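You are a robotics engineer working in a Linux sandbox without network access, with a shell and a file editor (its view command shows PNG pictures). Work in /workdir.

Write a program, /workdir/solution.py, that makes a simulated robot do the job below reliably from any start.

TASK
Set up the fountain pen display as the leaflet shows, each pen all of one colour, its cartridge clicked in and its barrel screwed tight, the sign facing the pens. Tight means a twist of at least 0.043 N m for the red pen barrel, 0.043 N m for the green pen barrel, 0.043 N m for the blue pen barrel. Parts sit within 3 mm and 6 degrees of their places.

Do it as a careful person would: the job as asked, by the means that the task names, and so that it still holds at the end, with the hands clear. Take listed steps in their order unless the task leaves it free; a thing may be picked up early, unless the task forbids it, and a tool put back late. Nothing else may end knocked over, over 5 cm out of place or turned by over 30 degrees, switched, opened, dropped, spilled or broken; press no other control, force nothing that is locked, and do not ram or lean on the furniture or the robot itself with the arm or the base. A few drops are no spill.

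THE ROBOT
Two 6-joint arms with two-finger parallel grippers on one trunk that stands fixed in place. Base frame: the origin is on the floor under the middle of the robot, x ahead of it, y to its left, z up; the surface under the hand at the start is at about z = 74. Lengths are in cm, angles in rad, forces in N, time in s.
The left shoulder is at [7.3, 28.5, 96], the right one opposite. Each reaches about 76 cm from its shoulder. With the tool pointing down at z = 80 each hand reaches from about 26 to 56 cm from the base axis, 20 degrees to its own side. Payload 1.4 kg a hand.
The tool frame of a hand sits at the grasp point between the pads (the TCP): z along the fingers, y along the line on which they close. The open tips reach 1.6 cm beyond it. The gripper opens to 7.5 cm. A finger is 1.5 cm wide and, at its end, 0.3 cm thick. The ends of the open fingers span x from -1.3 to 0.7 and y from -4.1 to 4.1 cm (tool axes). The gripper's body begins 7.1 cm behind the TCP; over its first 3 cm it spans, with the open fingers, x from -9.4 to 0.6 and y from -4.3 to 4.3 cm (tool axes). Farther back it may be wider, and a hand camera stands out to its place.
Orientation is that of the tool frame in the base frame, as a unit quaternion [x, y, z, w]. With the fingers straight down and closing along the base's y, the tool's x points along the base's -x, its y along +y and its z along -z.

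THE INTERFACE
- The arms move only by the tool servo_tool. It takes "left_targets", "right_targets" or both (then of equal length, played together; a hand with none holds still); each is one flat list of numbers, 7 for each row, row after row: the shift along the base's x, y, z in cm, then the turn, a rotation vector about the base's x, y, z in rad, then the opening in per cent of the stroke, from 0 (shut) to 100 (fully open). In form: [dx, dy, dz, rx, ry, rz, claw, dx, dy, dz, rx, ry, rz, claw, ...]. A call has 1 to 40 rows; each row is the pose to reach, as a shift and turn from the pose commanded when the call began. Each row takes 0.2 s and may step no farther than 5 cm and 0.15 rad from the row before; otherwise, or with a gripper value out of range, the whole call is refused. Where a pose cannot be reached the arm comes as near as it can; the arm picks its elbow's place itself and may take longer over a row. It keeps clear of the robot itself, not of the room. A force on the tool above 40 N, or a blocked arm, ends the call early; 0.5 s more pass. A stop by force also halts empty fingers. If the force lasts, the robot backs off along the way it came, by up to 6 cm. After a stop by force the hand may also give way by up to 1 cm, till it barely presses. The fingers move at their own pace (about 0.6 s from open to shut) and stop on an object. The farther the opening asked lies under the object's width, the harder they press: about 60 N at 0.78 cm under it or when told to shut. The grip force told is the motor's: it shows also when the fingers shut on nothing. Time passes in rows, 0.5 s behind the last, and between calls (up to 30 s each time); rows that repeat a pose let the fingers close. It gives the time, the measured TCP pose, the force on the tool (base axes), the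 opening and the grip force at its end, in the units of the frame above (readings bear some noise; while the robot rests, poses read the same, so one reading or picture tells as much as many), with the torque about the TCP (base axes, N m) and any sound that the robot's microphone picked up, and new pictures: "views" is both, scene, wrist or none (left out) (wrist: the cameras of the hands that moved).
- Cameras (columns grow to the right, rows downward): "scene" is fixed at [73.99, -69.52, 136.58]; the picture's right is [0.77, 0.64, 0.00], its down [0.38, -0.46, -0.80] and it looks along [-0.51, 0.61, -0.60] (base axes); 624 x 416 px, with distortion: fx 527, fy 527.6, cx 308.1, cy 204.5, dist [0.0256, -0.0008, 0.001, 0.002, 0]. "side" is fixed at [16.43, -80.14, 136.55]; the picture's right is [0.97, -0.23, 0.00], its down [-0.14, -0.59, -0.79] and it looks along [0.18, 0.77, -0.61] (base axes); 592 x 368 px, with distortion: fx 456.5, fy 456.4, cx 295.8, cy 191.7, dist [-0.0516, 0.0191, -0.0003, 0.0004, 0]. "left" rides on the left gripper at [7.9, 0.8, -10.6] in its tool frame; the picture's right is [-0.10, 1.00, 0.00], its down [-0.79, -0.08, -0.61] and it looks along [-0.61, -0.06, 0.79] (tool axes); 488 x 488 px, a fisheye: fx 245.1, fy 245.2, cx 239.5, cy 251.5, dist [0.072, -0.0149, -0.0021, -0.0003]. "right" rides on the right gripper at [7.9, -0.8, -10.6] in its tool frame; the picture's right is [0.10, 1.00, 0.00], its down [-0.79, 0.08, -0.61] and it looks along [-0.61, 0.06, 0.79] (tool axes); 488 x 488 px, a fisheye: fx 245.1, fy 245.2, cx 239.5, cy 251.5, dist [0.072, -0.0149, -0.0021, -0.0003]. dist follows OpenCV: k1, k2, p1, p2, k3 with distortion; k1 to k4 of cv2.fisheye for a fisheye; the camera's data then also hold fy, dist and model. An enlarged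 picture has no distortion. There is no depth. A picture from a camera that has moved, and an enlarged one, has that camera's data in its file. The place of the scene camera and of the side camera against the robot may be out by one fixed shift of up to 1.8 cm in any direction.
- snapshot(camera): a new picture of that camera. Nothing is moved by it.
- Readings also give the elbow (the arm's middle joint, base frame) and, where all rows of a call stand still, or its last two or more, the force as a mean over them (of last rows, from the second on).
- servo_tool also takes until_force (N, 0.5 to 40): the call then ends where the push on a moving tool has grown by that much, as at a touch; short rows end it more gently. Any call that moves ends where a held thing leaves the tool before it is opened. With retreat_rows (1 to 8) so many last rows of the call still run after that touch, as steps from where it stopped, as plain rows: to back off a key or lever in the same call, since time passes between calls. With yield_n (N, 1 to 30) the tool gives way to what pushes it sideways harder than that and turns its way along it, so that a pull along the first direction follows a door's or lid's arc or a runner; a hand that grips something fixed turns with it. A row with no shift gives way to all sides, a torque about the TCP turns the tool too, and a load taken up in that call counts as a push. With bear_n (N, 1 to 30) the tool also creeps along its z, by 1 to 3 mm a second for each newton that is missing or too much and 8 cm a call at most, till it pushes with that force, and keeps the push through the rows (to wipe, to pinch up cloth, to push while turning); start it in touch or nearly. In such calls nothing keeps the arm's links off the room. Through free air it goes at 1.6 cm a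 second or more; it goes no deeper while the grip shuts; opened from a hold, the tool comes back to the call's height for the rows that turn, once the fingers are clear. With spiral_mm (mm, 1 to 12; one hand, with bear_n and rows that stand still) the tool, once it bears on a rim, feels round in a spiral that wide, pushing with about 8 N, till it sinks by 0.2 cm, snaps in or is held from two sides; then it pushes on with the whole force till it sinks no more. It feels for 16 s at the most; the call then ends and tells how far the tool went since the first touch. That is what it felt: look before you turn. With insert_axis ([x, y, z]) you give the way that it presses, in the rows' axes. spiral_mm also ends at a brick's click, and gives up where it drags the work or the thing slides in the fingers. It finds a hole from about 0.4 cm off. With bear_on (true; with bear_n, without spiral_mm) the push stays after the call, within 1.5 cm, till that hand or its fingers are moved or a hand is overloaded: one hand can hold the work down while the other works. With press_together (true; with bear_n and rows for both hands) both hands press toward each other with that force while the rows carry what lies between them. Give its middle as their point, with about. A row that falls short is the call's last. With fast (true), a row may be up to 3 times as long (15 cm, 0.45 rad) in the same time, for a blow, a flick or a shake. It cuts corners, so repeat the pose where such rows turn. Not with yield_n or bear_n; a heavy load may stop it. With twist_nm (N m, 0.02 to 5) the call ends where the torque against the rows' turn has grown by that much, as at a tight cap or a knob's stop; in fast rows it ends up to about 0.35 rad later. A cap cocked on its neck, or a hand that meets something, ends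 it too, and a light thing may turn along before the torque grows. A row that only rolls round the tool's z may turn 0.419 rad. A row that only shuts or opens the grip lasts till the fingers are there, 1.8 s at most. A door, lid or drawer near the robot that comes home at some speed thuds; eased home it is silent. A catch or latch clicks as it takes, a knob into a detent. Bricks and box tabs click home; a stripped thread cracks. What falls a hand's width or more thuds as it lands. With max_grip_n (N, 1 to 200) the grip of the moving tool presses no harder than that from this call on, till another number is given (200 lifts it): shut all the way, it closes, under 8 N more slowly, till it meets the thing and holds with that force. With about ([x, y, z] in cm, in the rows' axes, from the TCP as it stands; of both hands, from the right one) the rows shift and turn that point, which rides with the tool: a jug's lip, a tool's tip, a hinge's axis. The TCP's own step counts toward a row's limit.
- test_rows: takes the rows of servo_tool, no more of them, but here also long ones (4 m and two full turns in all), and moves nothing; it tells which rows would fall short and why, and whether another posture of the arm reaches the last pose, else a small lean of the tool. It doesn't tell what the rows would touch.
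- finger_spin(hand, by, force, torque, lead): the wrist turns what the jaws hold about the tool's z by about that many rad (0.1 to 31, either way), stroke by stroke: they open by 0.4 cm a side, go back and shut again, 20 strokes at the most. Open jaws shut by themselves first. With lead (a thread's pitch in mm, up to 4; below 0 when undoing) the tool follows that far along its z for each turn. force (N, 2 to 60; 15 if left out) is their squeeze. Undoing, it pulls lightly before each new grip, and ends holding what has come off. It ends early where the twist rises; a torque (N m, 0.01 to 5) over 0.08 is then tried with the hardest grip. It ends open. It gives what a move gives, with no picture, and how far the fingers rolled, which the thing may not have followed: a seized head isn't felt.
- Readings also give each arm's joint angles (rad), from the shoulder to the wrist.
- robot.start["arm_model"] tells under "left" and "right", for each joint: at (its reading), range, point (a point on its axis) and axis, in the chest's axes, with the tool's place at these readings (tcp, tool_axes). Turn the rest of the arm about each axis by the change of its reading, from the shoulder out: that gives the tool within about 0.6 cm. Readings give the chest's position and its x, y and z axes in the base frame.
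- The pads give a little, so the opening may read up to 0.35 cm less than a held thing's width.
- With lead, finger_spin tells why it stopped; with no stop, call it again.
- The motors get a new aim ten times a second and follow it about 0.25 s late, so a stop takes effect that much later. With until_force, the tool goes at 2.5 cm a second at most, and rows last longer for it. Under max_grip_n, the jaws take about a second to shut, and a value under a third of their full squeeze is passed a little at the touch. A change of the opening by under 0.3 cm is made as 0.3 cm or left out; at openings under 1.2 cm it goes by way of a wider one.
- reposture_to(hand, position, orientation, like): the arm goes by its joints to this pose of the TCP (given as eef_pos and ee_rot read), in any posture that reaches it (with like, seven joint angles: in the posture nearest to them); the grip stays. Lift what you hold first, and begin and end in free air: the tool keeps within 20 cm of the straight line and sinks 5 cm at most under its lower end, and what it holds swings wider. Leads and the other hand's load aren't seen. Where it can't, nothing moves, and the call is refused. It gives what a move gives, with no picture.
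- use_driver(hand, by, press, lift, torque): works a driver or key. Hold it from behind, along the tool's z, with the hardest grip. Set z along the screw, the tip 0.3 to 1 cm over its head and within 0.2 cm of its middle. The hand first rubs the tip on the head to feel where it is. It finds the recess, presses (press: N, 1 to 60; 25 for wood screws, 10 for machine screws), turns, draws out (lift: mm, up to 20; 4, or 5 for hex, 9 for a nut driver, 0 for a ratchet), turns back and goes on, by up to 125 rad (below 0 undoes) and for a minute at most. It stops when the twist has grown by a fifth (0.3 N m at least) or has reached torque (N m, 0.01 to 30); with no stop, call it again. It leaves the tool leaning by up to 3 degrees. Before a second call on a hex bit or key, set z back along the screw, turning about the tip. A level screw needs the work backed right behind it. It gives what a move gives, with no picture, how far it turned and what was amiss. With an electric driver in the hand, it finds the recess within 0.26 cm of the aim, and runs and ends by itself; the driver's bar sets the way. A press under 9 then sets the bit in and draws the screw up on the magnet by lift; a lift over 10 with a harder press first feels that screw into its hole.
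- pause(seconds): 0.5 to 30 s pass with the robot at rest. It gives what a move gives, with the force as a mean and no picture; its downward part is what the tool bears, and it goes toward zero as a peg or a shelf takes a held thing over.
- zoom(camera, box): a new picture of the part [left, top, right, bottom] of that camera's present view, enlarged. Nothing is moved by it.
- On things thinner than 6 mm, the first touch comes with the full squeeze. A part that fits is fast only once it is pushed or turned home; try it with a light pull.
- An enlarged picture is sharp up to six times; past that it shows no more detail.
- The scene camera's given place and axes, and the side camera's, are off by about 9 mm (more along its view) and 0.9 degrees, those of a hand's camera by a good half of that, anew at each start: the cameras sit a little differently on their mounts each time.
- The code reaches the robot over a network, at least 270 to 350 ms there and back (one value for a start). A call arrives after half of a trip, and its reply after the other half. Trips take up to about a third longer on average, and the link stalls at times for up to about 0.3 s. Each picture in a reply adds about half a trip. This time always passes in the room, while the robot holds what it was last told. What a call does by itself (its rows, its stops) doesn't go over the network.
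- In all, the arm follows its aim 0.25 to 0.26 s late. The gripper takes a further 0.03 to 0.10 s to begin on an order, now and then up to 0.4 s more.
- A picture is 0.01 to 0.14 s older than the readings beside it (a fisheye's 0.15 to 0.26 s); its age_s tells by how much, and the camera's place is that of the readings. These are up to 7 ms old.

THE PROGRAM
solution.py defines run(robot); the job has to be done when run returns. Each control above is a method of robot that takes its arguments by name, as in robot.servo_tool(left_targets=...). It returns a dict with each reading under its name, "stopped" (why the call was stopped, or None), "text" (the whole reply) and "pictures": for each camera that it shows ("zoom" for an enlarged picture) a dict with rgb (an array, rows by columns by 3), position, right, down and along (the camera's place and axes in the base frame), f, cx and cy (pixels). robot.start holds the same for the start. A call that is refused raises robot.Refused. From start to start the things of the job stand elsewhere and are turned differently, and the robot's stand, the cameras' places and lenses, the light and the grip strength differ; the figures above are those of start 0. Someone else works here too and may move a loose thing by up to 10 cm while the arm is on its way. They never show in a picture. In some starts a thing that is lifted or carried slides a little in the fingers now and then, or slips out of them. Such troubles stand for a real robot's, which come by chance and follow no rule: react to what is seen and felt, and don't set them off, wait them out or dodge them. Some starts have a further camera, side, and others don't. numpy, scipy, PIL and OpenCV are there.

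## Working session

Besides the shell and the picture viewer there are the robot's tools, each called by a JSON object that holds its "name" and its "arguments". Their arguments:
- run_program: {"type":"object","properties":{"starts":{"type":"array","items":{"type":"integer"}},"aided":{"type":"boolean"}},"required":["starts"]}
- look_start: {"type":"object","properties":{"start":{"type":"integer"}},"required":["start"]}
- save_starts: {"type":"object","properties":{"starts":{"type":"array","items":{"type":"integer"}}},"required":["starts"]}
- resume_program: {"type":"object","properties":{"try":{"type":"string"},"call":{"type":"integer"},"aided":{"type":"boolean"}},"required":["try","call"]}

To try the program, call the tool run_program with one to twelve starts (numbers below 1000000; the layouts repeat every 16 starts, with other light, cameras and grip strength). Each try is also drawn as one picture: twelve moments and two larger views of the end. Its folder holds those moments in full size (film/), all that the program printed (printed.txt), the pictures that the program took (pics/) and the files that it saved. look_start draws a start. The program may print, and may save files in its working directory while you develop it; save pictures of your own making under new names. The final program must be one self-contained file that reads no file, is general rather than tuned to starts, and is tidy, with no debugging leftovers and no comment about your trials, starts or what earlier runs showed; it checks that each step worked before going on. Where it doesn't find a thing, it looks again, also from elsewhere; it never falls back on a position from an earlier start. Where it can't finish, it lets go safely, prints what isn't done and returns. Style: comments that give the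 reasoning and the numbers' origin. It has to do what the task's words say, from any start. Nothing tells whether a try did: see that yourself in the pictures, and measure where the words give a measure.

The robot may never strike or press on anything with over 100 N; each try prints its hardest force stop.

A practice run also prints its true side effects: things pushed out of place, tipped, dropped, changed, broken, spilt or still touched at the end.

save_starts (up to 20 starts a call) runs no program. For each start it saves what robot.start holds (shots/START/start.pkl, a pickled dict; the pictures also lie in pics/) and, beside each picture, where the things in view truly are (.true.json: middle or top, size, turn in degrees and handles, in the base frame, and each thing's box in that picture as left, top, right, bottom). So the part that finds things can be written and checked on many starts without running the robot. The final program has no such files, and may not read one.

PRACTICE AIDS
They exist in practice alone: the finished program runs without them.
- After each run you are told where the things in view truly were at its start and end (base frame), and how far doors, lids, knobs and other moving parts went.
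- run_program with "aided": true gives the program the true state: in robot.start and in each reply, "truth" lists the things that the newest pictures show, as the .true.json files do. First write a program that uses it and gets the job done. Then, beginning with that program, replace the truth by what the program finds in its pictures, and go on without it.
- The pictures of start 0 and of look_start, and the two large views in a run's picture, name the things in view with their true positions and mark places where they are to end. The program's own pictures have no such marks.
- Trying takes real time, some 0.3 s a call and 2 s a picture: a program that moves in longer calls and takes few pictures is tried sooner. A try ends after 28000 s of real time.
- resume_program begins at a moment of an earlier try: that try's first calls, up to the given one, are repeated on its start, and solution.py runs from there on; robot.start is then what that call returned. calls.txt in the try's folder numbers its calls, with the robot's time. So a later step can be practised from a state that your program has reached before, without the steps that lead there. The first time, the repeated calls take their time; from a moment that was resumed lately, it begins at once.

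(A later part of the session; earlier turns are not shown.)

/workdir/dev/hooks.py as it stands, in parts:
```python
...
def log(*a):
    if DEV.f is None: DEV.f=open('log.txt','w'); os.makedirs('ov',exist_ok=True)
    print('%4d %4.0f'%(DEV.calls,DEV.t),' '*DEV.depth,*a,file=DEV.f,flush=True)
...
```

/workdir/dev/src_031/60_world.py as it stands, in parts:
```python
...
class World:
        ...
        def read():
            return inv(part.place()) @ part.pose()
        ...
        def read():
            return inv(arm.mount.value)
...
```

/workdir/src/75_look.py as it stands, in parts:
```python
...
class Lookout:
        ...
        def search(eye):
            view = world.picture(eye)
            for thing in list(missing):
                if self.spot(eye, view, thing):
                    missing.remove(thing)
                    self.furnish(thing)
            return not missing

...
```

View /workdir/dev/a.png

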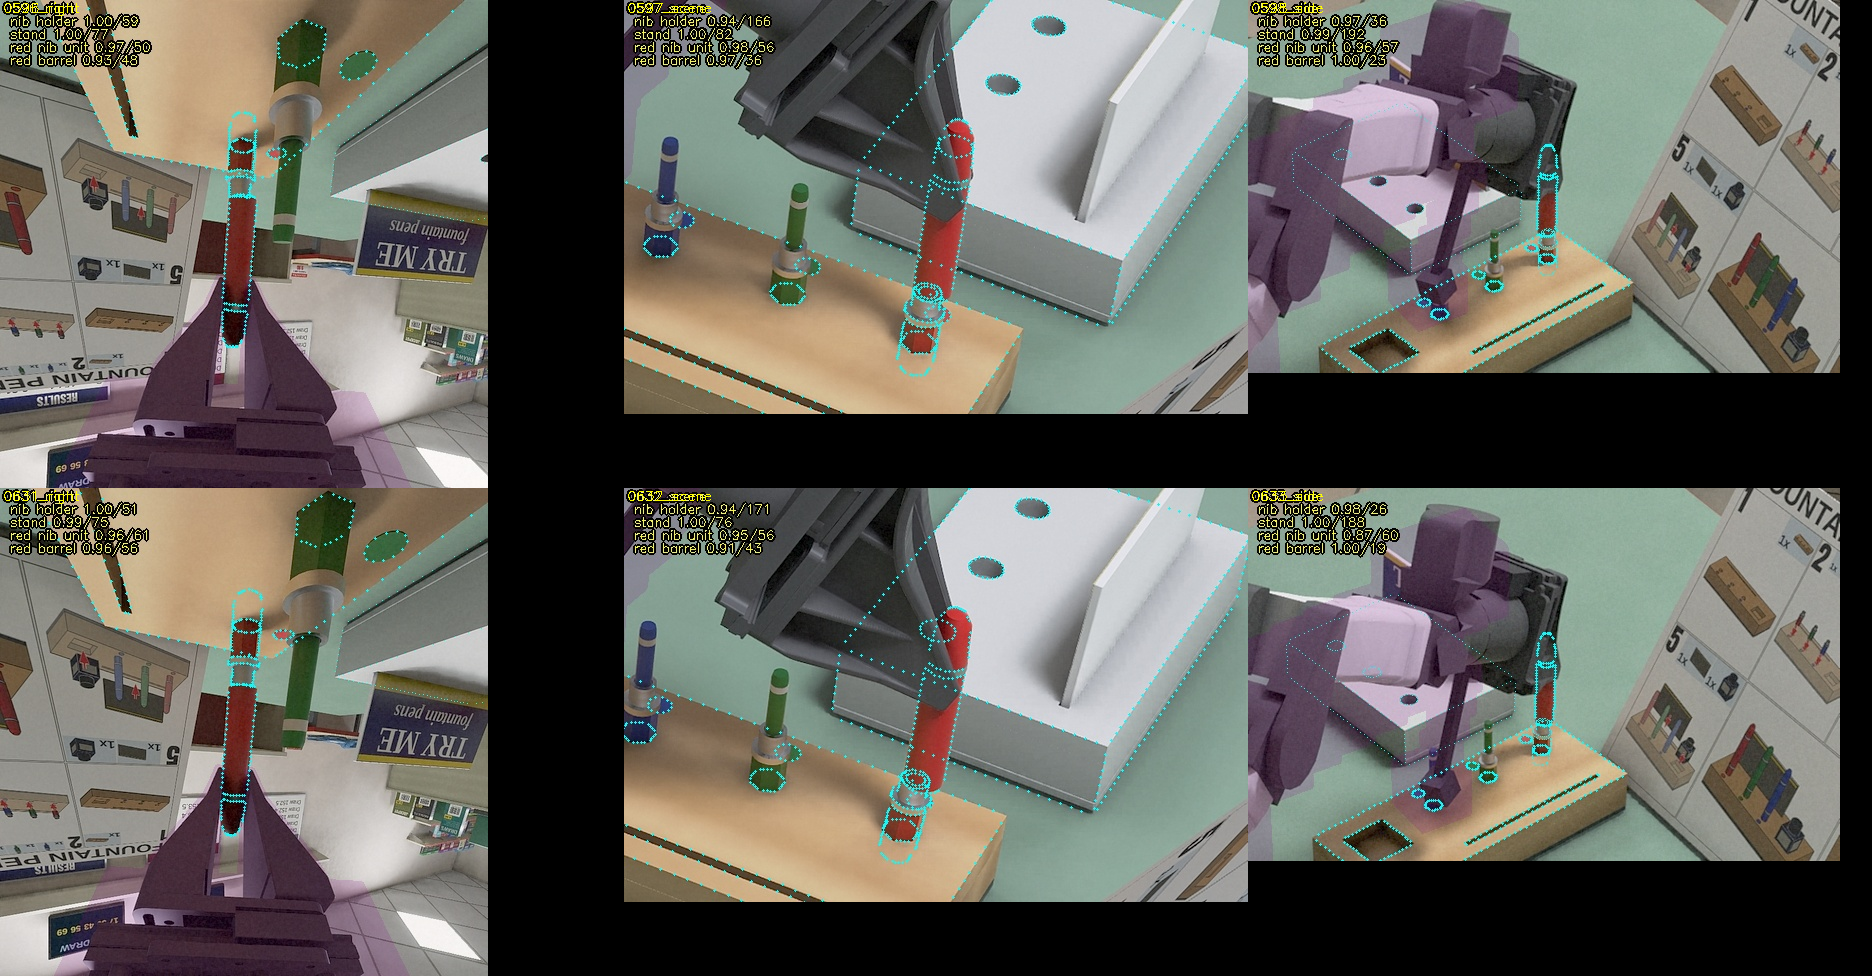

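```bash
cd /workdir && cat > dev/an22.py <<'EOF'
import glob,re,collections
C=collections.Counter()
for f in sorted(glob.glob('runs/03*/log.txt')):
    L=open(f).read().split('\n')
    for i,l in enumerate(L):
        m=re.search(r'> settle (\w+) (\w+ barrel)',l)
        if not m: continue
        offs=[];end='ok'
        for k in L[i+1:]:
            n=re.search(r'height (\S+) \[(.*)\]',k)
            if n: offs.append([float(v) for v in n[2].split()][:2])
            if 'TROUBLE' in k: end='FAIL';break
            if '> press_in' in k: break
        C[(len(offs)-1,end)]+=1
        if len(offs)>3: print(f[5:17],m[1],m[2],end,' '.join('(%.2f %.2f)'%tuple(o) for o in offs))
print(sorted(C.items()))
EOF
python dev/an22.py; grep -h "TROUBLE" runs/032*/log.txt | sed -E 's/^ *[0-9]+ +[0-9]+ +//; s/(red|green|blue|left|right) //g; s/[0-9.]+ cm/N cm/' | sort | uniq -c | sort -rn; grep -B4 "cannot reach along" runs/032*/log.txt | cut -c10-190
```

```text
030_start103 right green barrel FAIL (0.16 0.31) (0.19 0.24) (0.26 0.18) (0.34 0.17) (0.28 0.15) (0.31 0.15) (0.34 0.18) (0.34 0.18)
030_start103 right blue barrel FAIL (0.22 0.24) (0.16 0.27) (0.15 0.28) (0.19 0.20) (0.22 0.17) (0.22 0.15) (0.10 0.17) (0.19 0.18)
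030_start106 right red barrel FAIL (0.08 0.26) (0.24 0.07) (0.17 0.18) (0.17 0.12) (0.15 0.13) (0.05 0.17) (0.04 0.15) (0.17 0.11)
031_start113 right green barrel ok (0.00 0.01) (0.28 0.41) (0.25 0.32) (0.40 0.48) (0.19 0.22) (-0.01 -0.05)
031_start119 right red barrel ok (0.15 0.15) (0.11 0.14) (0.19 0.22) (0.26 0.21) (0.14 0.16) (-0.07 -0.02)
031_start119 right green barrel ok (0.02 0.09) (0.25 0.12) (0.15 0.22) (0.02 0.28) (-0.04 0.09) (-0.06 -0.03)
031_start120 right green barrel ok (0.17 0.22) (0.18 0.18) (0.18 0.19) (-0.08 0.03)
032_start114 left red barrel ok (0.08 0.13) (0.13 0.07) (0.16 -0.01) (0.09 0.04) (-0.01 0.02)
032_start114 left blue barrel FAIL (0.13 -0.09) (0.09 -0.16) (0.08 -0.15) (0.08 -0.16) (0.10 -0.09) (0.02 -0.16) (0.02 -0.24) (-0.04 -0.20)
032_start119 right red barrel FAIL (0.06 0.29) (0.15 0.25) (0.14 0.26) (0.19 0.27) (0.21 0.17) (0.12 0.17) (0.24 0.19) (0.25 0.19)
032_start119 right red barrel FAIL (0.11 0.29) (0.27 0.23) (0.24 0.19) (0.27 0.24) (0.16 0.20) (0.25 0.13) (0.25 0.15) (0.74 0.78)
032_start119 left red barrel FAIL (0.28 -0.04) (0.27 -0.03) (0.21 -0.05) (0.21 -0.05) (0.15 -0.02) (0.23 -0.07) (0.19 -0.08) (0.16 -0.08)
032_start119 left red barrel FAIL (0.26 -0.04) (0.14 -0.06) (0.20 -0.02) (0.21 0.01) (0.14 0.03) (0.22 -0.09) (0.20 -0.09) (0.09 -0.01)
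032_start119 right green barrel ok (-0.29 0.06) (0.01 0.19) (-0.19 0.13) (-0.14 -0.07)
032_start119 left red barrel FAIL (0.22 0.15) (0.22 0.05) (0.26 -0.03) (0.15 0.01) (0.17 -0.05) (0.23 -0.03) (0.22 0.02) (0.25 0.04)
032_start119 left red barrel FAIL (0.25 0.07) (0.29 -0.02) (0.25 -0.02) (0.15 -0.11) (0.20 -0.03) (0.16 0.05) (0.17 0.01) (0.22 0.03)
032_start124 right blue barrel ok (0.10 0.13) (0.12 -0.08) (0.19 -0.05) (-0.02 -0.07)
032_start140 right blue barrel ok (0.06 0.25) (0.16 0.15) (0.12 0.01) (0.02 -0.02)
[((0, 'ok'), 19), ((1, 'ok'), 74), ((2, 'ok'), 5), ((3, 'ok'), 4), ((4, 'ok'), 1), ((5, 'ok'), 3), ((7, 'FAIL'), 10)]
      8 TROUBLE the barrel rests on the cartridge
      6 TROUBLE the nib unit is not where it was
      6 TROUBLE the barrel does not go into its place
      6 TROUBLE the arm cannot reach along its way
      3 TROUBLE cannot find the nib unit
      2 TROUBLE the hand shut to N cm on the nib unit
      2 TROUBLE the hand does not get to where it aims
      1 TROUBLE the stand is not where it was
      1 TROUBLE the nib unit does not sit right
      1 TROUBLE the cartridge does not go into its place
      1 TROUBLE the bottle does not go into its place
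      1 TROUBLE the barrel is not where it was
      1 TROUBLE the barrel does not sit right
      1 TROUBLE the arm did not get there: stopped in row 5 (hand): the held thing the tool; the commanded pose is now the measuone
      1 TROUBLE the arm did not get there: stopped in row 32 (hand): the held thing the tool; the commanded pose is now the measuone
      1 TROUBLE the arm did not get there: stopped in row 2 (hand): the arm was blocked; the commanded pose is now the measuone
      1 TROUBLE the arm did not get there: stopped in row 1 (hand): the held thing the tool; the commanded pose is now the measuone
      1 TROUBLE something is in the way of the hand
      1 TROUBLE seen from near, the nib unit needs another grip
start118/log.txt- 875 1782        right 4 rows at [51.1 -6.1 84. ] miss mm [1.  0.  1.4] q [-1 -2 -2  0  0  0]
start118/log.txt- 875 1782     > let_go right
start118/log.txt- 876 1783        right grip (1.71,) -> gap 1.72 force 0.1
start118/log.txt- 876 1783     > rise right sign
start118/log.txt: 876 1783   TROUBLE the right arm cannot reach along its way

start124/log.txt- 231  460        left sees green nib unit 0.92/85 su 0.6 d [0.  0.  0.2] r [-0.   0.  -0.1]
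start124/log.txt- 232  460        right roll -26.3
start124/log.txt- 232  460        right sees green nib unit 0.82/116 su 1.6 d [ 2.8  0.9 -0. ] r [-0.1  0.1  0. ]
start124/log.txt- 232  460      > close_in right  [-0.4  -1.51 -0.33]  0.15
start124/log.txt: 232  460   TROUBLE the right arm cannot reach along its way

start134/log.txt-  48  106          side sees stand 1.00/16 su 0.5 d [0. 0. 0.] r [-0.  0. -0.]
start134/log.txt-  48  106          side sees nib holder 0.99/134 su 1.5 d [ 0.1 -0.2 -0.5] r [0. 0. 0.]
start134/log.txt-  48  106          side roll -3.2
start134/log.txt-  48  106          side sees green nib unit 0.83/116 su 2.2 d [-1.5 -0.2 -1.6] r [0.1 0.1 0. ]
start134/log.txt:  48  106   TROUBLE the left arm cannot reach along its way

start134/log.txt- 891 1894         left sees sign 0.75/157 su 2.1 d [ -3.  -14.5   5.5] r [-1.5 10.6 -0.5]
start134/log.txt- 892 1897         left 8 rows at [56.1 -5.5 90.9] miss mm [ 1.9 -0.6  7.2] q [  0   6 -16 -53  -9 -47]
start134/log.txt- 893 1897         left sees barrel holder 0.97/59 su 1.4 d [ 1.7 -0.2  0.6] r [ 0.2 -0.1 -0. ]
start134/log.txt- 893 1897         left sees sign 0.67/126 su 2.3 d [ 2.2 -5.2 17.5] r [-0.  16.8  0.7]
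start134/log.txt: 893 1897   TROUBLE the left arm cannot reach along its way

start135/log.txt-  80  156       side roll -8.5
start135/log.txt-  80  156       side sees red nib unit 0.74/35 su 1.2 d [ 0.7 -0.4  0.7] r [0.4 1.9 0.2]
start135/log.txt-  80  156     > land right red nib unit
start135/log.txt-  80  156      > close_in right  [0.  0.  1.5]  0.12
start135/log.txt:  80  156   TROUBLE the right arm cannot reach along its way

start135/log.txt- 117  237        right sees red nib unit 0.86/87 su 0.4 d [0.1 0.2 0. ] r [-0.1  0.2  0. ]
start135/log.txt- 118  237        left roll 28.8
start135/log.txt- 118  237        left sees red nib unit 0.87/117 su 1.3 d [ 1.5 -0.1  1. ] r [0.1 0.2 0.4]
start135/log.txt- 118  237      > close_in left  [-1.31  0.81 -0.44]  0.15
start135/log.txt: 118  237   TROUBLE the left arm cannot reach along its way
```

```bash
cd /workdir && awk '$1>=862 && $1<=925' runs/032_start134/log.txt | grep -v "sees \(stand\|nib holder\|barrel holder\)" | cut -c1-160 | head -90
```

```text
 862 1824         right 9 rows at [ 38.9 -25.3  91.9] miss mm [-1.4  1.1  0.8] q [ 1 -6  5  0 -4  1]
 863 1824         right sees sign 0.97/107 su 2.2 d [ 0.1 -0.   0.1] r [-0.1  0.   0. ]
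 863 1824      > close_in right  [-2.71 -5.37  3.3 ]  0.12
 864 1830         right 20 rows at [ 41.5 -20.5  88.9] miss mm [-0.4  0.1  1.1] q [-1 -2 -4 11 -4 -2]
 865 1830         right sees sign 0.95/96 su 0.9 d [ 0.  -0.1  0.1] r [-0.  0.  0.]
 866 1837         right 27 rows at [ 41.5 -20.5  88.8] miss mm [ 0.1 -0.  -0.7] q [-1  3  2 -6 -3 -2]
 867 1837         right sees sign 0.95/93 su 1.5 d [ 0.1  0.  -0. ] r [-0. -0.  0.]
 868 1844         right 27 rows at [ 41.4 -20.5  88.9] miss mm [-1.1 -0.4  0.2] q [-2 -3  2  4 -3 -5]
 869 1844         right sees sign 0.97/94 su 1.7 d [ 0.1 -0.   0. ] r [-0. -0.  0.]
 869 1844      > shut_on right sign grip(tilt 90 w 0.40 span 0.40 c 0.0)
 870 1846         right grip (0, 50) -> gap 0.30 force 54.0
 870 1846      > let_go left 1.00
 871 1848         left grip (1.3,) -> gap 1.31 force 0.1
 872 1851        left 10 rows at [44.5 -5.5 89. ] miss mm [ 3.1 -2.8  0.1] q [ -3  10 -14  -5  -6  -1]
 873 1851        right sees sign 0.98/85 su 1.0 d [ 0.2  0.  -0. ] r [-0.5 -0.2 -0. ]
 873 1851      > look_from_afar sign
 874 1851         scene sees sign 0.98/134 su 2.4 d [-0.1  0.8 -1.5] r [ 0.3  0.1 -0.1]
 875 1851         side sees sign 0.99/159 su 1.5 d [-0.1 -0.  -0.1] r [-0.   0.1 -0. ]
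 875 1851     > hand_over right sign {(<sol.Grip object at 0x7f68e2db0450>, 1): np.float64(1.023951961450949), (<sol.Grip object at 0x7f68e2db04d0>, 1): np.floa
 876 1862        left 28 rows at [23.2 49.8 99. ] miss mm [ 2.  -1.8  0.3] q [-10   5  -6   7  -1  -4]
 876 1862     > hand_over right sign {(<sol.Grip object at 0x7f68e2db2e50>, 0): 0.8333333333333334, (<sol.Grip object at 0x7f68e2db2e50>, 1): 0.8333333333333334
 877 1871        right 39 rows at [ 43.9 -10.1  93.9] miss mm [-0.5 -0.6 -0.8] q [  2  12   8 -29   6   5]
 878 1871        right MISSES barrel holder 0.74/23
 878 1871        right sees sign 1.00/109 su 1.8 d [ 0.1 -0.1  0.1] r [-0.3  0.   0.1]
 878 1871      > look_from_afar sign
 879 1871         scene MISSES nib holder 0.34/160
 879 1871         scene sees sign 0.99/154 su 1.7 d [-0.5 -0.4  0.1] r [ 0.3 -0.  -0. ]
 880 1871         side sees sign 1.00/176 su 1.2 d [-0. -0.  0.] r [ 0.1  0.  -0. ]
 883 1884        left 29 rows at [52.2  2.6 91.9] miss mm [3.6 4.7 5.1] q [ 13  -2  -7 -13  10 -12]
 884 1884        right sees sign 0.99/109 su 1.9 d [0.  0.  0.2] r [-0.2  0.   0. ]
 884 1884      > look_from_afar sign
 885 1884         scene MISSES nib holder 0.36/153
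 885 1884         scene sees sign 0.99/154 su 1.0 d [0.1 0.1 0. ] r [ 0.1 -0.   0. ]
 886 1884         side sees sign 1.00/176 su 0.9 d [0. 0. 0.] r [ 0.1 -0.  -0. ]
 887 1884        left sees sign 0.85/173 su 1.5 d [-0.2  0.1 -0. ] r [0.  0.  0.1]
 887 1884      > close_in left  [-0.14  1.59  0.01]  0.15
 888 1890         left 10 rows at [52.  -1.7 91.3] miss mm [-1.7  1.   0.6] q [ 2 -4  8 -5  5  9]
 889 1890         left sees sign 0.93/149 su 3.5 d [ -3. -19.   1.] r [-2.   9.  -0.3]
 890 1894         left 9 rows at [54.4 -3.4 90.9] miss mm [-0.1 -0.   1.6] q [  0   2   1 -24  -2 -18]
 891 1894         left sees sign 0.75/157 su 2.1 d [ -3.  -14.5   5.5] r [-1.5 10.6 -0.5]
 892 1897         left 8 rows at [56.1 -5.5 90.9] miss mm [ 1.9 -0.6  7.2] q [  0   6 -16 -53  -9 -47]
 893 1897         left sees sign 0.67/126 su 2.3 d [ 2.2 -5.2 17.5] r [-0.  16.8  0.7]
 893 1897   TROUBLE the left arm cannot reach along its way
 893 1897   > recover sign 1
 893 1897    > free_hands sign
 893 1897     > back_off left
 896 1902        left 7 rows at [56.8 -3.1 92.9] miss mm [ 0.6 -0.3 -1.8] q [ -1   8  -3 -13  -9  -9]
 896 1902     > back_off right
 899 1907        right 11 rows at [ 38.9 -10.   94.7] miss mm [ 2.2  2.5 -1.1] q [  3  29  -6 -32   3  -7]
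 899 1907    > track stand
 900 1907    > track nib holder
 901 1907    > track barrel holder
 903 1907      right MISSES sign 0.40/43
 903 1907    > look_from_afar sign
 904 1907       scene MISSES sign 0.27/162
 905 1907       side MISSES sign 0.12/165
 905 1907   > install sign
 905 1907    > fetch sign
 905 1907     > hand_over right sign {(<sol.Grip object at 0x7f68e2db0450>, 1): np.float64(1.023951937052687), (<sol.Grip object at 0x7f68e2db04d0>, 1): np.floa
 907 1923        left 35 rows at [22.9 49.8 99.2] miss mm [-0.8 -1.8  2.4] q [-2  1 -9 17  2  8]
 907 1923     > hand_over right sign {(<sol.Grip object at 0x7f68e2db2e50>, 0): 0.8333333333333334, (<sol.Grip object at 0x7f68e2db2e50>, 1): 0.8333333333333334
 908 1931        right 32 rows at [ 43.9 -10.1  88.4] miss mm [-0.6 -0.9  4.1] q [ -3 -22 -10  50  -4  -1]
 909 1931        right sees sign 0.85/59 su 2.4 d [ -1.1 -22.5  -5.1] r [  0.9 -10.2  -1.5]
 909 1931      > look_from_afar sign
 910 1931         scene MISSES sign 0.13/69
 911 1931         side MISSES sign 0.11/156
 912 1936        right 7 rows at [43.5 -0.1 93.4] miss mm [-5.  -1.5 -5.6] q [  0 -12  11  43  -7  -4]
 913 1936        right sees sign 0.71/109 su 3.5 d [ 5.1 -3.9 -1.1] r [ 2.2 -5.5  3.3]
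 913 1936      > look_from_afar sign
 914 1936         scene sees sign 0.74/19 su 1.9 d [11.2 24.4  8.6] r [ -1.2 -13.4  -0.7]
 915 1936         side sees sign 0.96/163 su 2.8 d [-12.3  -4.2 -13.7] r [ 1.8 -7.2 -0.3]
 916 1944        right 22 rows at [44.  10.1 93.3] miss mm [-0.2  0.9 -6.8] q [  3  27  -1 -30   9  23]
 917 1944        right sees sign 0.83/112 su 1.0 d [-0.1  0.2  0.2] r [0.4 0.3 0.4]
 917 1944      > look_from_afar sign
 918 1944         scene sees sign 0.88/101 su 1.1 d [1.5 0.4 2.6] r [0.6 0.3 0.4]
 919 1944         side sees sign 0.99/143 su 2.1 d [-1.7 -0.5 -3.2] r [-0.  -0.6 -1.1]
 920 1949        right 9 rows at [ 43.8  -9.8 100.1] miss mm [-2.   1.9  0.8] q [  6   6  13 -60   8  16]
 921 1949        right sees sign 0.78/111 su 2.2 d [0.1 1.  0.5] r [-0.3  0.7  0.6]
 921 1949      > look_from_afar sign
 922 1949         scene sees sign 0.88/102 su 2.4 d [ 0.7  0.8 -0. ] r [ 0.1 -0.2 -0. ]
 923 1949         side sees sign 0.97/143 su 3.1 d [-0.7 -0.2 -0.9] r [ 0.1  0.1 -0.2]
```

```bash
cd /workdir && dev/V 032_start134 4 0.8 885 886 887 888 891 893 897 898 2>&1 | tail -3; ls runs/032_start134/ov | sed -n '/088/p;/089/p;/090/p' | tr '\n' ' '
```

```text
ls: cannot access '/workdir/runs/032_start134/ov/0888_*': No such file or directory
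ls: cannot access '/workdir/runs/032_start134/ov/0897_*': No such file or directory
ls: cannot access '/workdir/runs/032_start134/ov/0898_*': No such file or directory
0089_right.jpg 0090_right.jpg 0880_side.jpg 0884_right.jpg 0885_scene.jpg 0886_side.jpg 0887_left.jpg 0889_left.jpg 0891_left.jpg 0893_left.jpg 0900_scene.jpg 0901_scene.jpg 0902_scene.jpg 0903_right.jpg 0904_scene.jpg 0905_side.jpg 0909_right.jpg 
```

View /workdir/dev/a.png

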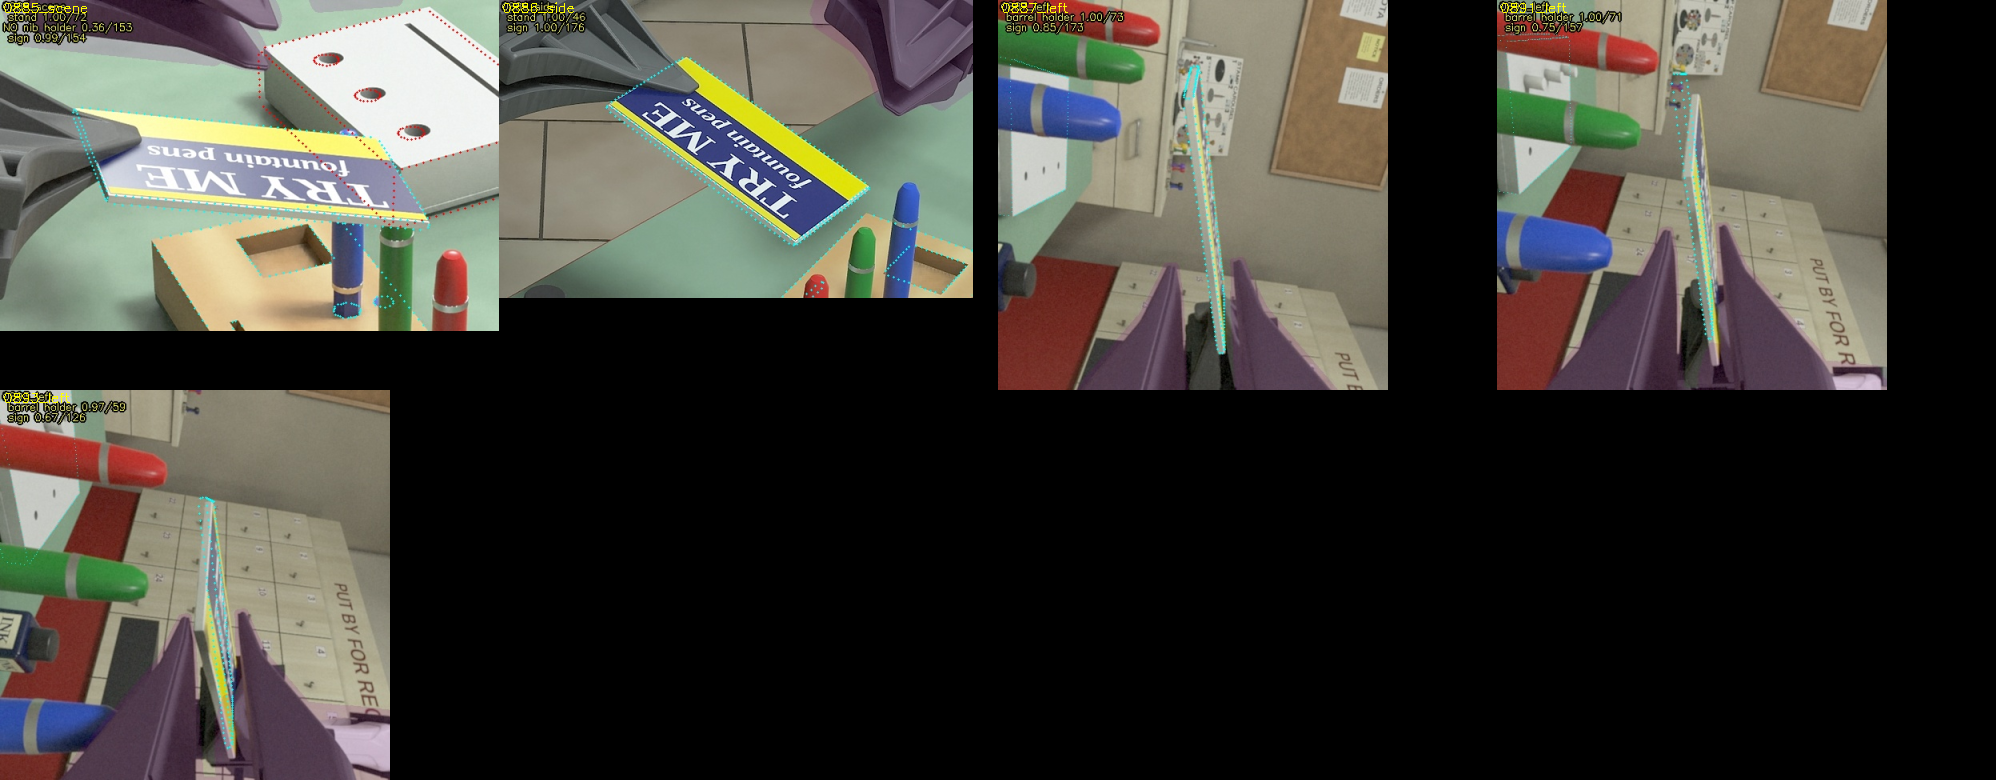

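```bash
cd /workdir && awk '$1>=795 && $1<=862' runs/032_start134/log.txt | grep "> \(pick\|hand_over\|shut_on\|set_in\|fetch\)\|sees sign.*r \[.*[1-9][0-9]*\.\|TROUBLE" | cut -c1-130 | head -40; awk '$1>=923' runs/032_start134/log.txt | grep "> \(pick\|hand_over\|shut_on\|set_in\|fetch\)\|TROUBLE\|OFF" | cut -c1-130
```

```text
 840 1774    > fetch sign
 840 1774     > pick left sign grip(tilt 38 w 0.40 span 1.06 c 4.6) 2.56
 843 1789         left sees sign 1.00/138 su 1.4 d [-0.3  0.1  0. ] r [-1.5 -0.   0. ]
 846 1795      > shut_on left sign grip(tilt 38 w 0.40 span 1.06 c 4.6)
 849 1800        left sees sign 0.65/88 su 1.4 d [0.2 1.  1.5] r [-0.2 -1.2  0.3]
 850 1800         scene sees sign 1.00/153 su 1.9 d [-0.3 -1.6  0.5] r [ 0.3  1.4 -0.1]
 851 1800     > hand_over left sign {(<sol.Grip object at 0x7f68e2db02d0>, 0): np.float64(3.0873030198598985), (<sol.Grip object a
 851 1800     > hand_over left sign {(<sol.Grip object at 0x7f68e2db2e50>, 0): 0.8333333333333334, (<sol.Grip object at 0x7f68e2db
 938 1983      > shut_on left sign grip(tilt -180 w 0.40 span 0.40 c 0.0)
 944 1990     > hand_over left sign {(<sol.Grip object at 0x7f68e2db02d0>, 0): np.float64(3.1342695170830077), (<sol.Grip object a
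 961 2031      > shut_on right sign grip(tilt 30 w 0.40 span 0.40 c 0.2)
 967 2038    > set_in right sign
1002 2092      OFF sign aside 0.01 height -0.03 + 0.00 lean 0.0
1002 2092    > fetch bottle
1002 2092     > pick left bottle grip(tilt 30 w 4.00 span 4.00 c 0.2) 5.50
1014 2128      > shut_on left bottle grip(tilt 30 w 4.00 span 4.00 c 0.2)
1017 2134    > set_in left bottle
1043 2172      OFF bottle aside 0.03 height 0.06 + 0.00 lean 0.7
```

```bash
cd /workdir && cat src/20_kin.py | sed -n 1,90p; awk '$1>=835 && $1<=925' runs/032_start118/log.txt | grep -v "sees \|MISSES" | cut -c1-140 | head -70
```

```text
# ----------------------------------------------------------------------------------------------
# Kinematics. Joint angles are (yaw, shoulder, elbow, pitch, side, roll), the same way round for
# both arms. Every function takes one set of angles or poses, or a stack of them.
# ----------------------------------------------------------------------------------------------


class Chain:
    """One arm's links, measured off the robot's own arm model."""

    JOINTS = [0, 1, 3, 4, 5, 6]  # the model's third joint is a dummy
    AXES = [2, 1, 1, 1, 0, 2]

    def __init__(self, start, side):
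        model = start["arm_model"][side]
        at, ends, point, axis = (np.array(model[k], float)[self.JOINTS] for k in ("at", "range", "point", "axis"))
        self.sign = np.array([axis[0, 2], 1, 1, 1, axis[0, 2], axis[0, 2]])
        self.zero = np.array([0, 0, 0, 0, math.pi / 2, 0])
        self.low, self.high = np.sort((ends.T - self.zero) * self.sign, axis=0)
        q = (at - self.zero) * self.sign
        ahead = np.array([math.cos(q[0]), math.sin(q[0]), 0])
        wrist = point[4] + axis[4] * np.dot(point[5] - point[4], axis[4])
        fore = point[3] - point[2]
        self.base = pose(Rotation.from_matrix(np.array(start["chest axes"]).T).as_matrix(),
                         start["chest position"]) @ shift(*point[0, :2], point[1, 2])
        self.bend = math.atan2(fore @ ahead, fore[2]) - q[1] - q[2]
        self.out, self.upper, self.fore = (point[1] - point[0]) @ ahead, norm(point[2] - point[1]), norm(fore)
        self.neck = norm(wrist - point[3])
        self.tool = np.array(model["tool_axes"]) @ (np.array(model["tcp"]) - wrist)
        self.links = [np.eye(4), shift(x=self.out), shift(z=self.upper),
                      shift(self.fore * math.sin(self.bend), 0, self.fore * math.cos(self.bend)),
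                      shift(z=self.neck), np.eye(4)]

    def frames(self, q):
        """The pose of each joint, and last that of the tool."""
        q, T, out = np.asarray(q, float), self.base, []
        for k, (link, axis) in enumerate(zip(self.links, self.AXES)):
            T = T @ link @ spin(axis, q[..., k])
            out.append(T)
        return out + [T @ shift(*self.tool)]

    def fk(self, q):
        return self.frames(q)[-1]

    def ik(self, T):
        """The angles (elbow up) for tool poses. Out of reach, the elbow is given as straight."""
        T = inv(self.base) @ T
        wrist = T[..., :3, 3] - T[..., :3, :3] @ self.tool
        yaw = np.arctan2(wrist[..., 1], wrist[..., 0])
        M = spin(2, -yaw) @ T
        side = -np.arcsin(np.clip(M[..., 1, 2], -1, 1))
        pitch = np.arctan2(M[..., 0, 2], M[..., 2, 2]) % (2 * math.pi)
        roll = np.arctan2(M[..., 1, 0], M[..., 1, 1])
        r = np.hypot(wrist[..., 0], wrist[..., 1]) - self.out - self.neck * np.sin(pitch)
        z = wrist[..., 2] - self.neck * np.cos(pitch)
        cosine = (r * r + z * z - self.upper ** 2 - self.fore ** 2) / (2 * self.upper * self.fore)
        fold = np.arccos(np.clip(cosine, -1, 1))
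        shoulder = np.arctan2(r, z) - np.arctan2(self.fore * np.sin(fold), self.upper + self.fore * np.cos(fold))
        elbow = fold - self.bend
        return np.stack([yaw, shoulder, elbow, pitch - shoulder - elbow, side, roll], -1)

    def room(self, q):
        """The least distance from a limit, in rad. A straight elbow is one too: near it the arm
        has no control along its length."""
        return np.minimum(np.minimum(q - self.low, self.high - q).min(axis=-1), 0.5 * (q[..., 2] + self.bend) - 0.12)

    def carry(self, q, step):
        """The change of the angles that moves the hand as a small step of the arm's foot would."""
        yaw, shoulder, elbow, wrist, side, _ = np.moveaxis(q, -1, 0)
        (up_r, up_z), (fore_r, fore_z), (neck_r, neck_z), (across, ahead) = (
            (np.sin(a), np.cos(a)) for a in (shoulder, shoulder + elbow + self.bend, shoulder + elbow + wrist, yaw))
        r = self.out + self.upper * up_r + self.fore * fore_r + self.neck * neck_r
        z = self.upper * up_z + self.fore * fore_z + self.neck * neck_z
        (out, aside), (tip, nod) = ((x * ahead + y * across, y * ahead - x * across) for x, y in (step[:2], step[3:5]))
        slew = (aside - tip * z) / np.maximum(r, 5)
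        roll = (tip * neck_r - slew * neck_z) / np.maximum(np.cos(side), 0.2)
        pitch = nod + roll * np.sin(side)
        dr, dz = out + nod * z - self.neck * neck_z * pitch, step[2] - nod * r + self.neck * neck_r * pitch
        lever = np.maximum(np.sin(elbow + self.bend), 0.05)
        upper, fore = (dr * fore_r + dz * fore_z) / (self.upper * lever), -(dr * up_r + dz * up_z) / (self.fore * lever)
        return np.stack([slew + step[5], upper, fore - upper, pitch - fore, tip * neck_z + slew * neck_r, roll], -1)

    def jacobian(self, q, point):
        """Motion of a point that rides on the tool (cm), and the tool's turn, for each joint."""
        frames = self.frames(q)
        axes = np.array([T[:3, axis] for T, axis in zip(frames, self.AXES)])
        return np.vstack([np.cross(axes, point - np.array([T[:3, 3] for T in frames[:6]])).T, axes.T])
 835 1716         right 13 rows at [ 48.9 -18.6  86.7] miss mm [-1.3  0.6 -0.2] q [ 4 -3  5 -2  6  1]
 836 1716      > shut_on right sign grip(tilt -0 w 0.40 span 0.40 c 0.4)
 837 1719         right grip (0, 50) -> gap 0.31 force 54.7
 837 1719      > let_go left 1.00
 838 1720         left grip (1.31,) -> gap 1.31 force 0.0
 839 1723        left 11 rows at [41.1 -6.7 89.2] miss mm [ 1.5  0.2 -1.3] q [ 3  8 -3 -5  1  4]
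 840 1723      > look_from_afar sign
 842 1723    > set_in right sign
 843 1732       left 30 rows at [23.  49.9 99. ] miss mm [ 0.1 -0.7  0.1] q [-10   1  -1   3 -13  -2]
 845 1745       right 55 rows at [51.  -6.4 87.4] miss mm [-1.1 -1.6  0.5] q [ -3 -24  43 -25  -1  -4]
 846 1745     > look_from_afar sign
 851 1745     > slide_in right sign
 851 1745      > close_in right  [0.  0.  1.5]  0.12
 852 1752         right 8 rows at [50.5 -6.3 85.2] miss mm [ 0.6  0.7 -3.2] q [ -3  12  -8   1 -11  -3]
 856 1756         right 8 rows at [50.5 -6.2 85.7] miss mm [0.2 1.2 1.8] q [ 2 -4  1 -2 -1  3]
 860 1760         right 7 rows at [50.4 -6.2 85.8] miss mm [0.5 0.5 0.2] q [ 0 -3  6 -8 -2  2]
 864 1764         right 7 rows at [50.5 -6.2 85.9] miss mm [1.5 0.8 0.8] q [  1  10 -21  13   2   1]
 868 1768        right 6 rows at [50.5 -6.5 85.3] miss mm [ 0.9 -2.6  2.5] q [-6 -1 -8 11 -2 -7]
 869 1775        right 28 rows at [50.9 -6.1 83.8] miss mm [-2.1 -0.8 -1.9] q [  0  -9  25 -11  -2   1]
 870 1776        right 3 rows at [50.9 -6.2 83.8] miss mm [ 0.  -0.3  0.4] q [ 0 -1  1  1  1  0]
 873 1776    > press_in right sign
 873 1776     > push_home right sign
 874 1780        right 4 rows at [51.  -6.1 83.8] miss mm [-0.8 -0.9 -1.3] q [-1  1  4  0  0 -2]
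 875 1782        right 4 rows at [51.1 -6.1 84. ] miss mm [1.  0.  1.4] q [-1 -2 -2  0  0  0]
 875 1782     > let_go right
 876 1783        right grip (1.71,) -> gap 1.72 force 0.1
 876 1783     > rise right sign
 876 1783   TROUBLE the right arm cannot reach along its way
 876 1783   > recover sign 2
 876 1783    > free_hands sign
 876 1783     > back_off right
 877 1785    > track stand
 878 1785    > track nib holder
 879 1785    > track barrel holder
 880 1785     > go_and_see right [51.74 -9.07 80.57]
 881 1791        right 13 rows at [ 52.  -19.9  86.3] miss mm [ 1.5 -0.5  0.7] q [ -1  -8  12 -15   2  12]
 882 1791     > recognise right <sol.View object at 0x7f6c22dc7e30> stand
 883 1791   > install sign
 883 1791    > fetch sign
 883 1791     > pick right sign grip(tilt 30 w 0.40 span 0.40 c 0.2) 1.90
 883 1791      > reach_for right sign grip(tilt 30 w 0.40 span 0.40 c 0.2) 1.90
 885 1803         right 35 rows at [51.5 -9.3 90. ] miss mm [-3.2  1.6  0.6] q [  4  16 -32  34  -4  -1]
 886 1803       > close_in right  [0.  0.  1.6]  0.25
 887 1807          right 9 rows at [52.  -9.5 86.5] miss mm [1.2 0.1 0.7] q [  0  11 -23  16   1  -5]
 889 1810          right 7 rows at [51.8 -9.5 86.1] miss mm [-0.7 -0.6 -3.6] q [-1  4  7 -6 -1  3]
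 891 1813          right 8 rows at [52.  -9.5 86.9] miss mm [1.5 0.1 4.8] q [ -2  -2 -15  11  -2  -5]
 893 1816          right 7 rows at [51.8 -9.5 86.5] miss mm [0.1 0.  0.9] q [ 0 -2  0  0  1  3]
 895 1818         right 6 rows at [51.8 -9.5 83.9] miss mm [0.1 0.2 1.1] q [ 0 -2  0  0  0  3]
 895 1818      > shut_on right sign grip(tilt 30 w 0.40 span 0.40 c 0.2)
 896 1820         right grip (0, 50) -> gap 0.30 force 54.1
 897 1824        right 11 rows at [51.5 -9.5 88.1] miss mm [-2.8 -0.3 -8.6] q [ 3  7 19 -9  5  1]
 898 1824      > look_from_afar sign
 900 1824    > set_in right sign
 901 1827       right 2 rows at [51.9 -9.5 87.5] miss mm [ 0.4  0.7 -0.2] q [ 3  4 -7  4  5 -4]
 902 1827     > look_from_afar sign
 907 1827     > slide_in right sign
 907 1827      > close_in right  [0.  0.  1.5]  0.12
 908 1833         right 7 rows at [51.2 -9.7 86.5] miss mm [0.6 0.5 6.1] q [  1 -15   4  -2   1  -1]
 912 1837         right 7 rows at [51.1 -9.8 86. ] miss mm [ 0.2 -0.8  1. ] q [-1 -1 -3  5  3 -3]
 916 1841         right 7 rows at [51.1 -9.7 86. ] miss mm [-0.1  0.5  0.9] q [-1  0 -2  3 -5 -1]
 920 1846         right 7 rows at [51.1 -9.9 85.9] miss mm [-0.1 -1.1 -0.1] q [-2 -4  8 -6  2  1]
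 924 1850        right 6 rows at [51.2 -9.6 85.4] miss mm [1.  1.3 2.3] q [ 2 -5  2 -7  2  6]
 925 1856        right 28 rows at [51.6 -9.5 83.7] miss mm [-2.1  0.8 -1.9] q [3 1 5 0 1 2]
```

```bash
cd /workdir && for s in 130 116 118; do echo == $s; grep -n "TROUBLE\|!! servo_tool stopped in row [0-9]* ([a-z]* hand): the held\|OFF BAD" runs/032_start$s/log.txt | cut -c1-150; done; n=$(grep -n "bottle does not go" runs/032_start130/log.txt | cut -d: -f1); sed -n "$((n-190)),$((n))p" runs/032_start130/log.txt | grep -v "sees \(stand\|nib holder\|barrel holder\)\|MISSES \(nib\|barrel\) holder" | cut -c1-140 | tail -60
```

```text
== 130
312: 157  334   TROUBLE the green nib unit is not where it was
1043: 493  886   TROUBLE the green cartridge does not go into its place
1774: 829 1590   TROUBLE the blue barrel rests on the cartridge
2248:1065 2036   TROUBLE the bottle does not go into its place
== 116
393: 180  361      !! servo_tool stopped in row 32 (left hand): the held thing left the tool; the commanded pose is now the measured one heard: thud /
395: 180  361   TROUBLE the left arm did not get there: stopped in row 32 (left hand): the held thing left the tool; the commanded pose is now the mea
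945: 423  727     OFF BAD blue barrel aside 0.02 height -0.04 + 0.28 lean 0.4
946: 423  727   TROUBLE the blue barrel does not sit right
== 118
108:  45   93   TROUBLE seen from near, the green nib unit needs another grip
361: 161  300       !! servo_tool stopped in row 1 (right hand): the held thing left the tool; the commanded pose is now the measured one stopped in r
363: 161  300   TROUBLE the right arm did not get there: stopped in row 1 (right hand): the held thing left the tool; the commanded pose is now the me
1838: 801 1656   TROUBLE the right hand does not get to where it aims
2010: 876 1783   TROUBLE the right arm cannot reach along its way
 997 1936         side sees bottle 0.84/111 su 2.3 d [-0.2  0.7 -0.1] r [-0.1 -0.1 -0. ]
 998 1940         left 7 rows at [59.  21.1 84.8] miss mm [0.7 0.4 1.1] q [ 2 -1 -1 -3  3 -4]
 999 1940         left sees bottle 0.80/151 su 0.8 d [-0.  -0.  -0.1] r [ 0.  0. -0.]
1001 1940         side sees bottle 0.85/112 su 1.5 d [-0.1  0.2 -0. ] r [-0. -0. -0.]
1002 1945         left 7 rows at [58.9 21.1 84.8] miss mm [-0.1  0.4  0.2] q [ 0  1 -5 10 -1  0]
1003 1945         left sees bottle 0.80/151 su 0.7 d [-0. -0. -0.] r [0. 0. 0.]
1005 1945         side sees bottle 0.85/112 su 1.2 d [-0.   0.1 -0. ] r [-0. -0.  0.]
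1006 1949         left 7 rows at [58.9 21.1 84.7] miss mm [-0.3 -0.1 -0.2] q [-1 -2  6 -6 -1  3]
1007 1949         left sees bottle 0.80/151 su 0.8 d [-0. -0. -0.] r [ 0.  0. -0.]
1009 1949         side sees bottle 0.83/112 su 1.2 d [-0.   0.1 -0. ] r [-0. -0. -0.]
1010 1953        left 6 rows at [59.  21.1 83.9] miss mm [ 0.5 -0.  -0.3] q [ 1  3 -5  4  3  1]
1011 1960        left 28 rows at [59.2 20.7 83.5] miss mm [ 6.1 -6.9 10.2] q [ -9  -5  -5 -35  12 -11]
1012 1961        left 3 rows at [59.3 20.6 83.7] miss mm [ 0.7 -0.6  2. ] q [ 1 -1 -1 -5  7 -6]
1013 1961        left sees bottle 0.78/121 su 1.3 d [ -0.9   3.1 -11.2] r [ 9.7 10.7  0.6]
1015 1961        side sees bottle 0.81/108 su 1.5 d [-0.3  0.2 -0.1] r [-0.2 -0.2 -0.4]
1016 1965        left 6 rows at [58.8 20.7 84.9] miss mm [-3.1 -0.6 -8.8] q [ 0 15  5 -3  3 -1]
1017 1965        left sees bottle 0.79/148 su 1.6 d [-0.   0.4 -1.4] r [ 0.7  0.6 -0.2]
1017 1965      > close_in left  [0.  0.  1.5]  0.12
1018 1968         left 9 rows at [58.8 21.6 84.7] miss mm [ 0.7 -0.5  5.4] q [ -1 -13   2   1  -2  -3]
1019 1968         left sees bottle 0.86/150 su 1.1 d [ 0.2 -4.5 -2.7] r [ 1.4  0.2 -1.7]
1021 1968         side sees bottle 0.98/145 su 2.1 d [-1.   1.1 -1. ] r [-0.3 -0.5 -0.2]
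1022 1973        left 6 rows at [58.7 21.7 84.4] miss mm [ 0.4 -1.2  4.7] q [ -2 -13  -3  15   4   6]
1023 1979        left 28 rows at [59.4 22.6 84.8] miss mm [10.1 11.6 21.8] q [ 14 -45  -8  15 -31  -9]
1024 1981        left 3 rows at [59.5 22.7 85. ] miss mm [1.3 0.7 2.6] q [ 0 -6 -2  4 -5  3]
1025 1981        left sees bottle 0.90/155 su 0.4 d [-0.   0.3 -1.2] r [ 0.5  0.4 -0.2]
1027 1981        side sees bottle 0.95/145 su 1.7 d [-0.2  0.6 -0.6] r [-0.3 -0.3  0. ]
1028 1985        left 6 rows at [59.1 22.8 86.4] miss mm [-2.3 -0.4 -6.5] q [-2  8  5  3 -2  6]
1029 1985        left sees bottle 0.75/155 su 1.2 d [ 0.1  0.3 -1.1] r [ 0.5  0.4 -0.1]
1029 1985      > close_in left  [0.  0.  1.5]  0.12
1030 1988         left 8 rows at [58.2 21.  84.7] miss mm [-0.4 -0.7  1. ] q [ 0 -4 -1  6  5  3]
1031 1988         left sees bottle 0.82/155 su 0.7 d [-0.  -0.   0.1] r [-0. -0.  0.]
1033 1988         side sees bottle 0.78/107 su 2.6 d [-0.6  0.8 -0.4] r [-0.1 -0.  -0.1]
1034 1992        left 6 rows at [58.5 21.  84.9] miss mm [ 3.  -1.4 10.2] q [ -2 -17  -4  -1   1  -8]
1035 1999        left 28 rows at [59.2 21.8 84.9] miss mm [ 7.3  3.5 23.1] q [  8 -46 -13  24   2 -16]
1036 2000        left 3 rows at [59.3 21.8 85.2] miss mm [1.3 0.8 3. ] q [ 2 -5 -4  5  1 -6]
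1037 2000        left sees bottle 0.90/151 su 0.4 d [-0.2 -0.   0.5] r [-0.7 -0.6 -0.2]
1039 2000        side sees bottle 1.00/144 su 2.4 d [ 0.3  0.7 -0.7] r [-0.1 -0.2  0.2]
1040 2004        left 6 rows at [59.2 22.2 87.1] miss mm [ 0.5 -0.2 -2.2] q [  0  10  -2 -10   2  -1]
1041 2004        left sees bottle 0.76/155 su 1.4 d [ 0.1  0.4 -1.5] r [ 0.8  0.8 -0. ]
1041 2004      > close_in left  [0.  0.  1.5]  0.12
1042 2008         left 8 rows at [58.9 21.2 85.3] miss mm [1.3 0.3 4.8] q [ 1 -9 -3  5  1  1]
1043 2008         left sees bottle 0.80/152 su 1.0 d [-0.  -0.1 -0. ] r [-0. -0.  0.]
1045 2008         side sees bottle 0.84/110 su 2.3 d [-0.2  0.5 -0.2] r [-0.1 -0.1 -0. ]
1046 2012         left 7 rows at [58.9 21.2 85. ] miss mm [1.3 0.6 1.7] q [ 1 -1 -1 -5 -2 -2]
1047 2012         left sees bottle 0.84/155 su 0.5 d [-0. -0. -0.] r [-0. -0.  0.]
1049 2012         side sees bottle 0.86/116 su 1.8 d [ 0.   0.2 -0.1] r [-0.1 -0.1  0. ]
1050 2016         left 7 rows at [58.8 21.2 84.9] miss mm [0.7 0.1 0.9] q [ 0 -1 -4  6 -1  3]
1051 2016         left sees bottle 0.80/155 su 0.5 d [-0. -0. -0.] r [0. 0. 0.]
1053 2016         side sees bottle 0.83/116 su 2.0 d [-0.1  0.2 -0.1] r [-0.  -0.1 -0. ]
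1054 2020         left 7 rows at [58.8 21.2 84.9] miss mm [0.5 0.3 0.9] q [ 1 -1 -5  9  2 -2]
1055 2020         left sees bottle 0.84/155 su 0.4 d [-0. -0. -0.] r [-0.  0.  0.]
1057 2020         side sees bottle 0.85/116 su 1.9 d [-0.1  0.2 -0.1] r [-0.  -0.1 -0. ]
1058 2024        left 6 rows at [58.7 21.1 84.1] miss mm [-1.  -0.3 -0.4] q [-2 -2  5 -1 -3  2]
1059 2031        left 28 rows at [59.  21.4 84.9] miss mm [ 5.6  0.  22.6] q [ -1 -48  -2  11 -11 -30]
1060 2032        left 3 rows at [59.1 21.5 85.2] miss mm [0.9 0.8 3.6] q [  2  -5   1  -7   0 -12]
1061 2032        left sees bottle 0.82/150 su 1.8 d [-0.3  2.9 -4.3] r [3.2 3.8 0. ]
1063 2032        side sees bottle 0.95/147 su 1.5 d [ 0.2  0.3 -0.2] r [ 0.4  0.3 -0. ]
1064 2036        left 6 rows at [58.5 21.6 86.6] miss mm [-3.9 -1.  -6.9] q [-1  7 10 -1  3  2]
1065 2036        left sees bottle 0.75/157 su 1.5 d [ 0.1  0.4 -1.6] r [0.8 0.9 0.1]
1065 2036   TROUBLE the bottle does not go into its place
```

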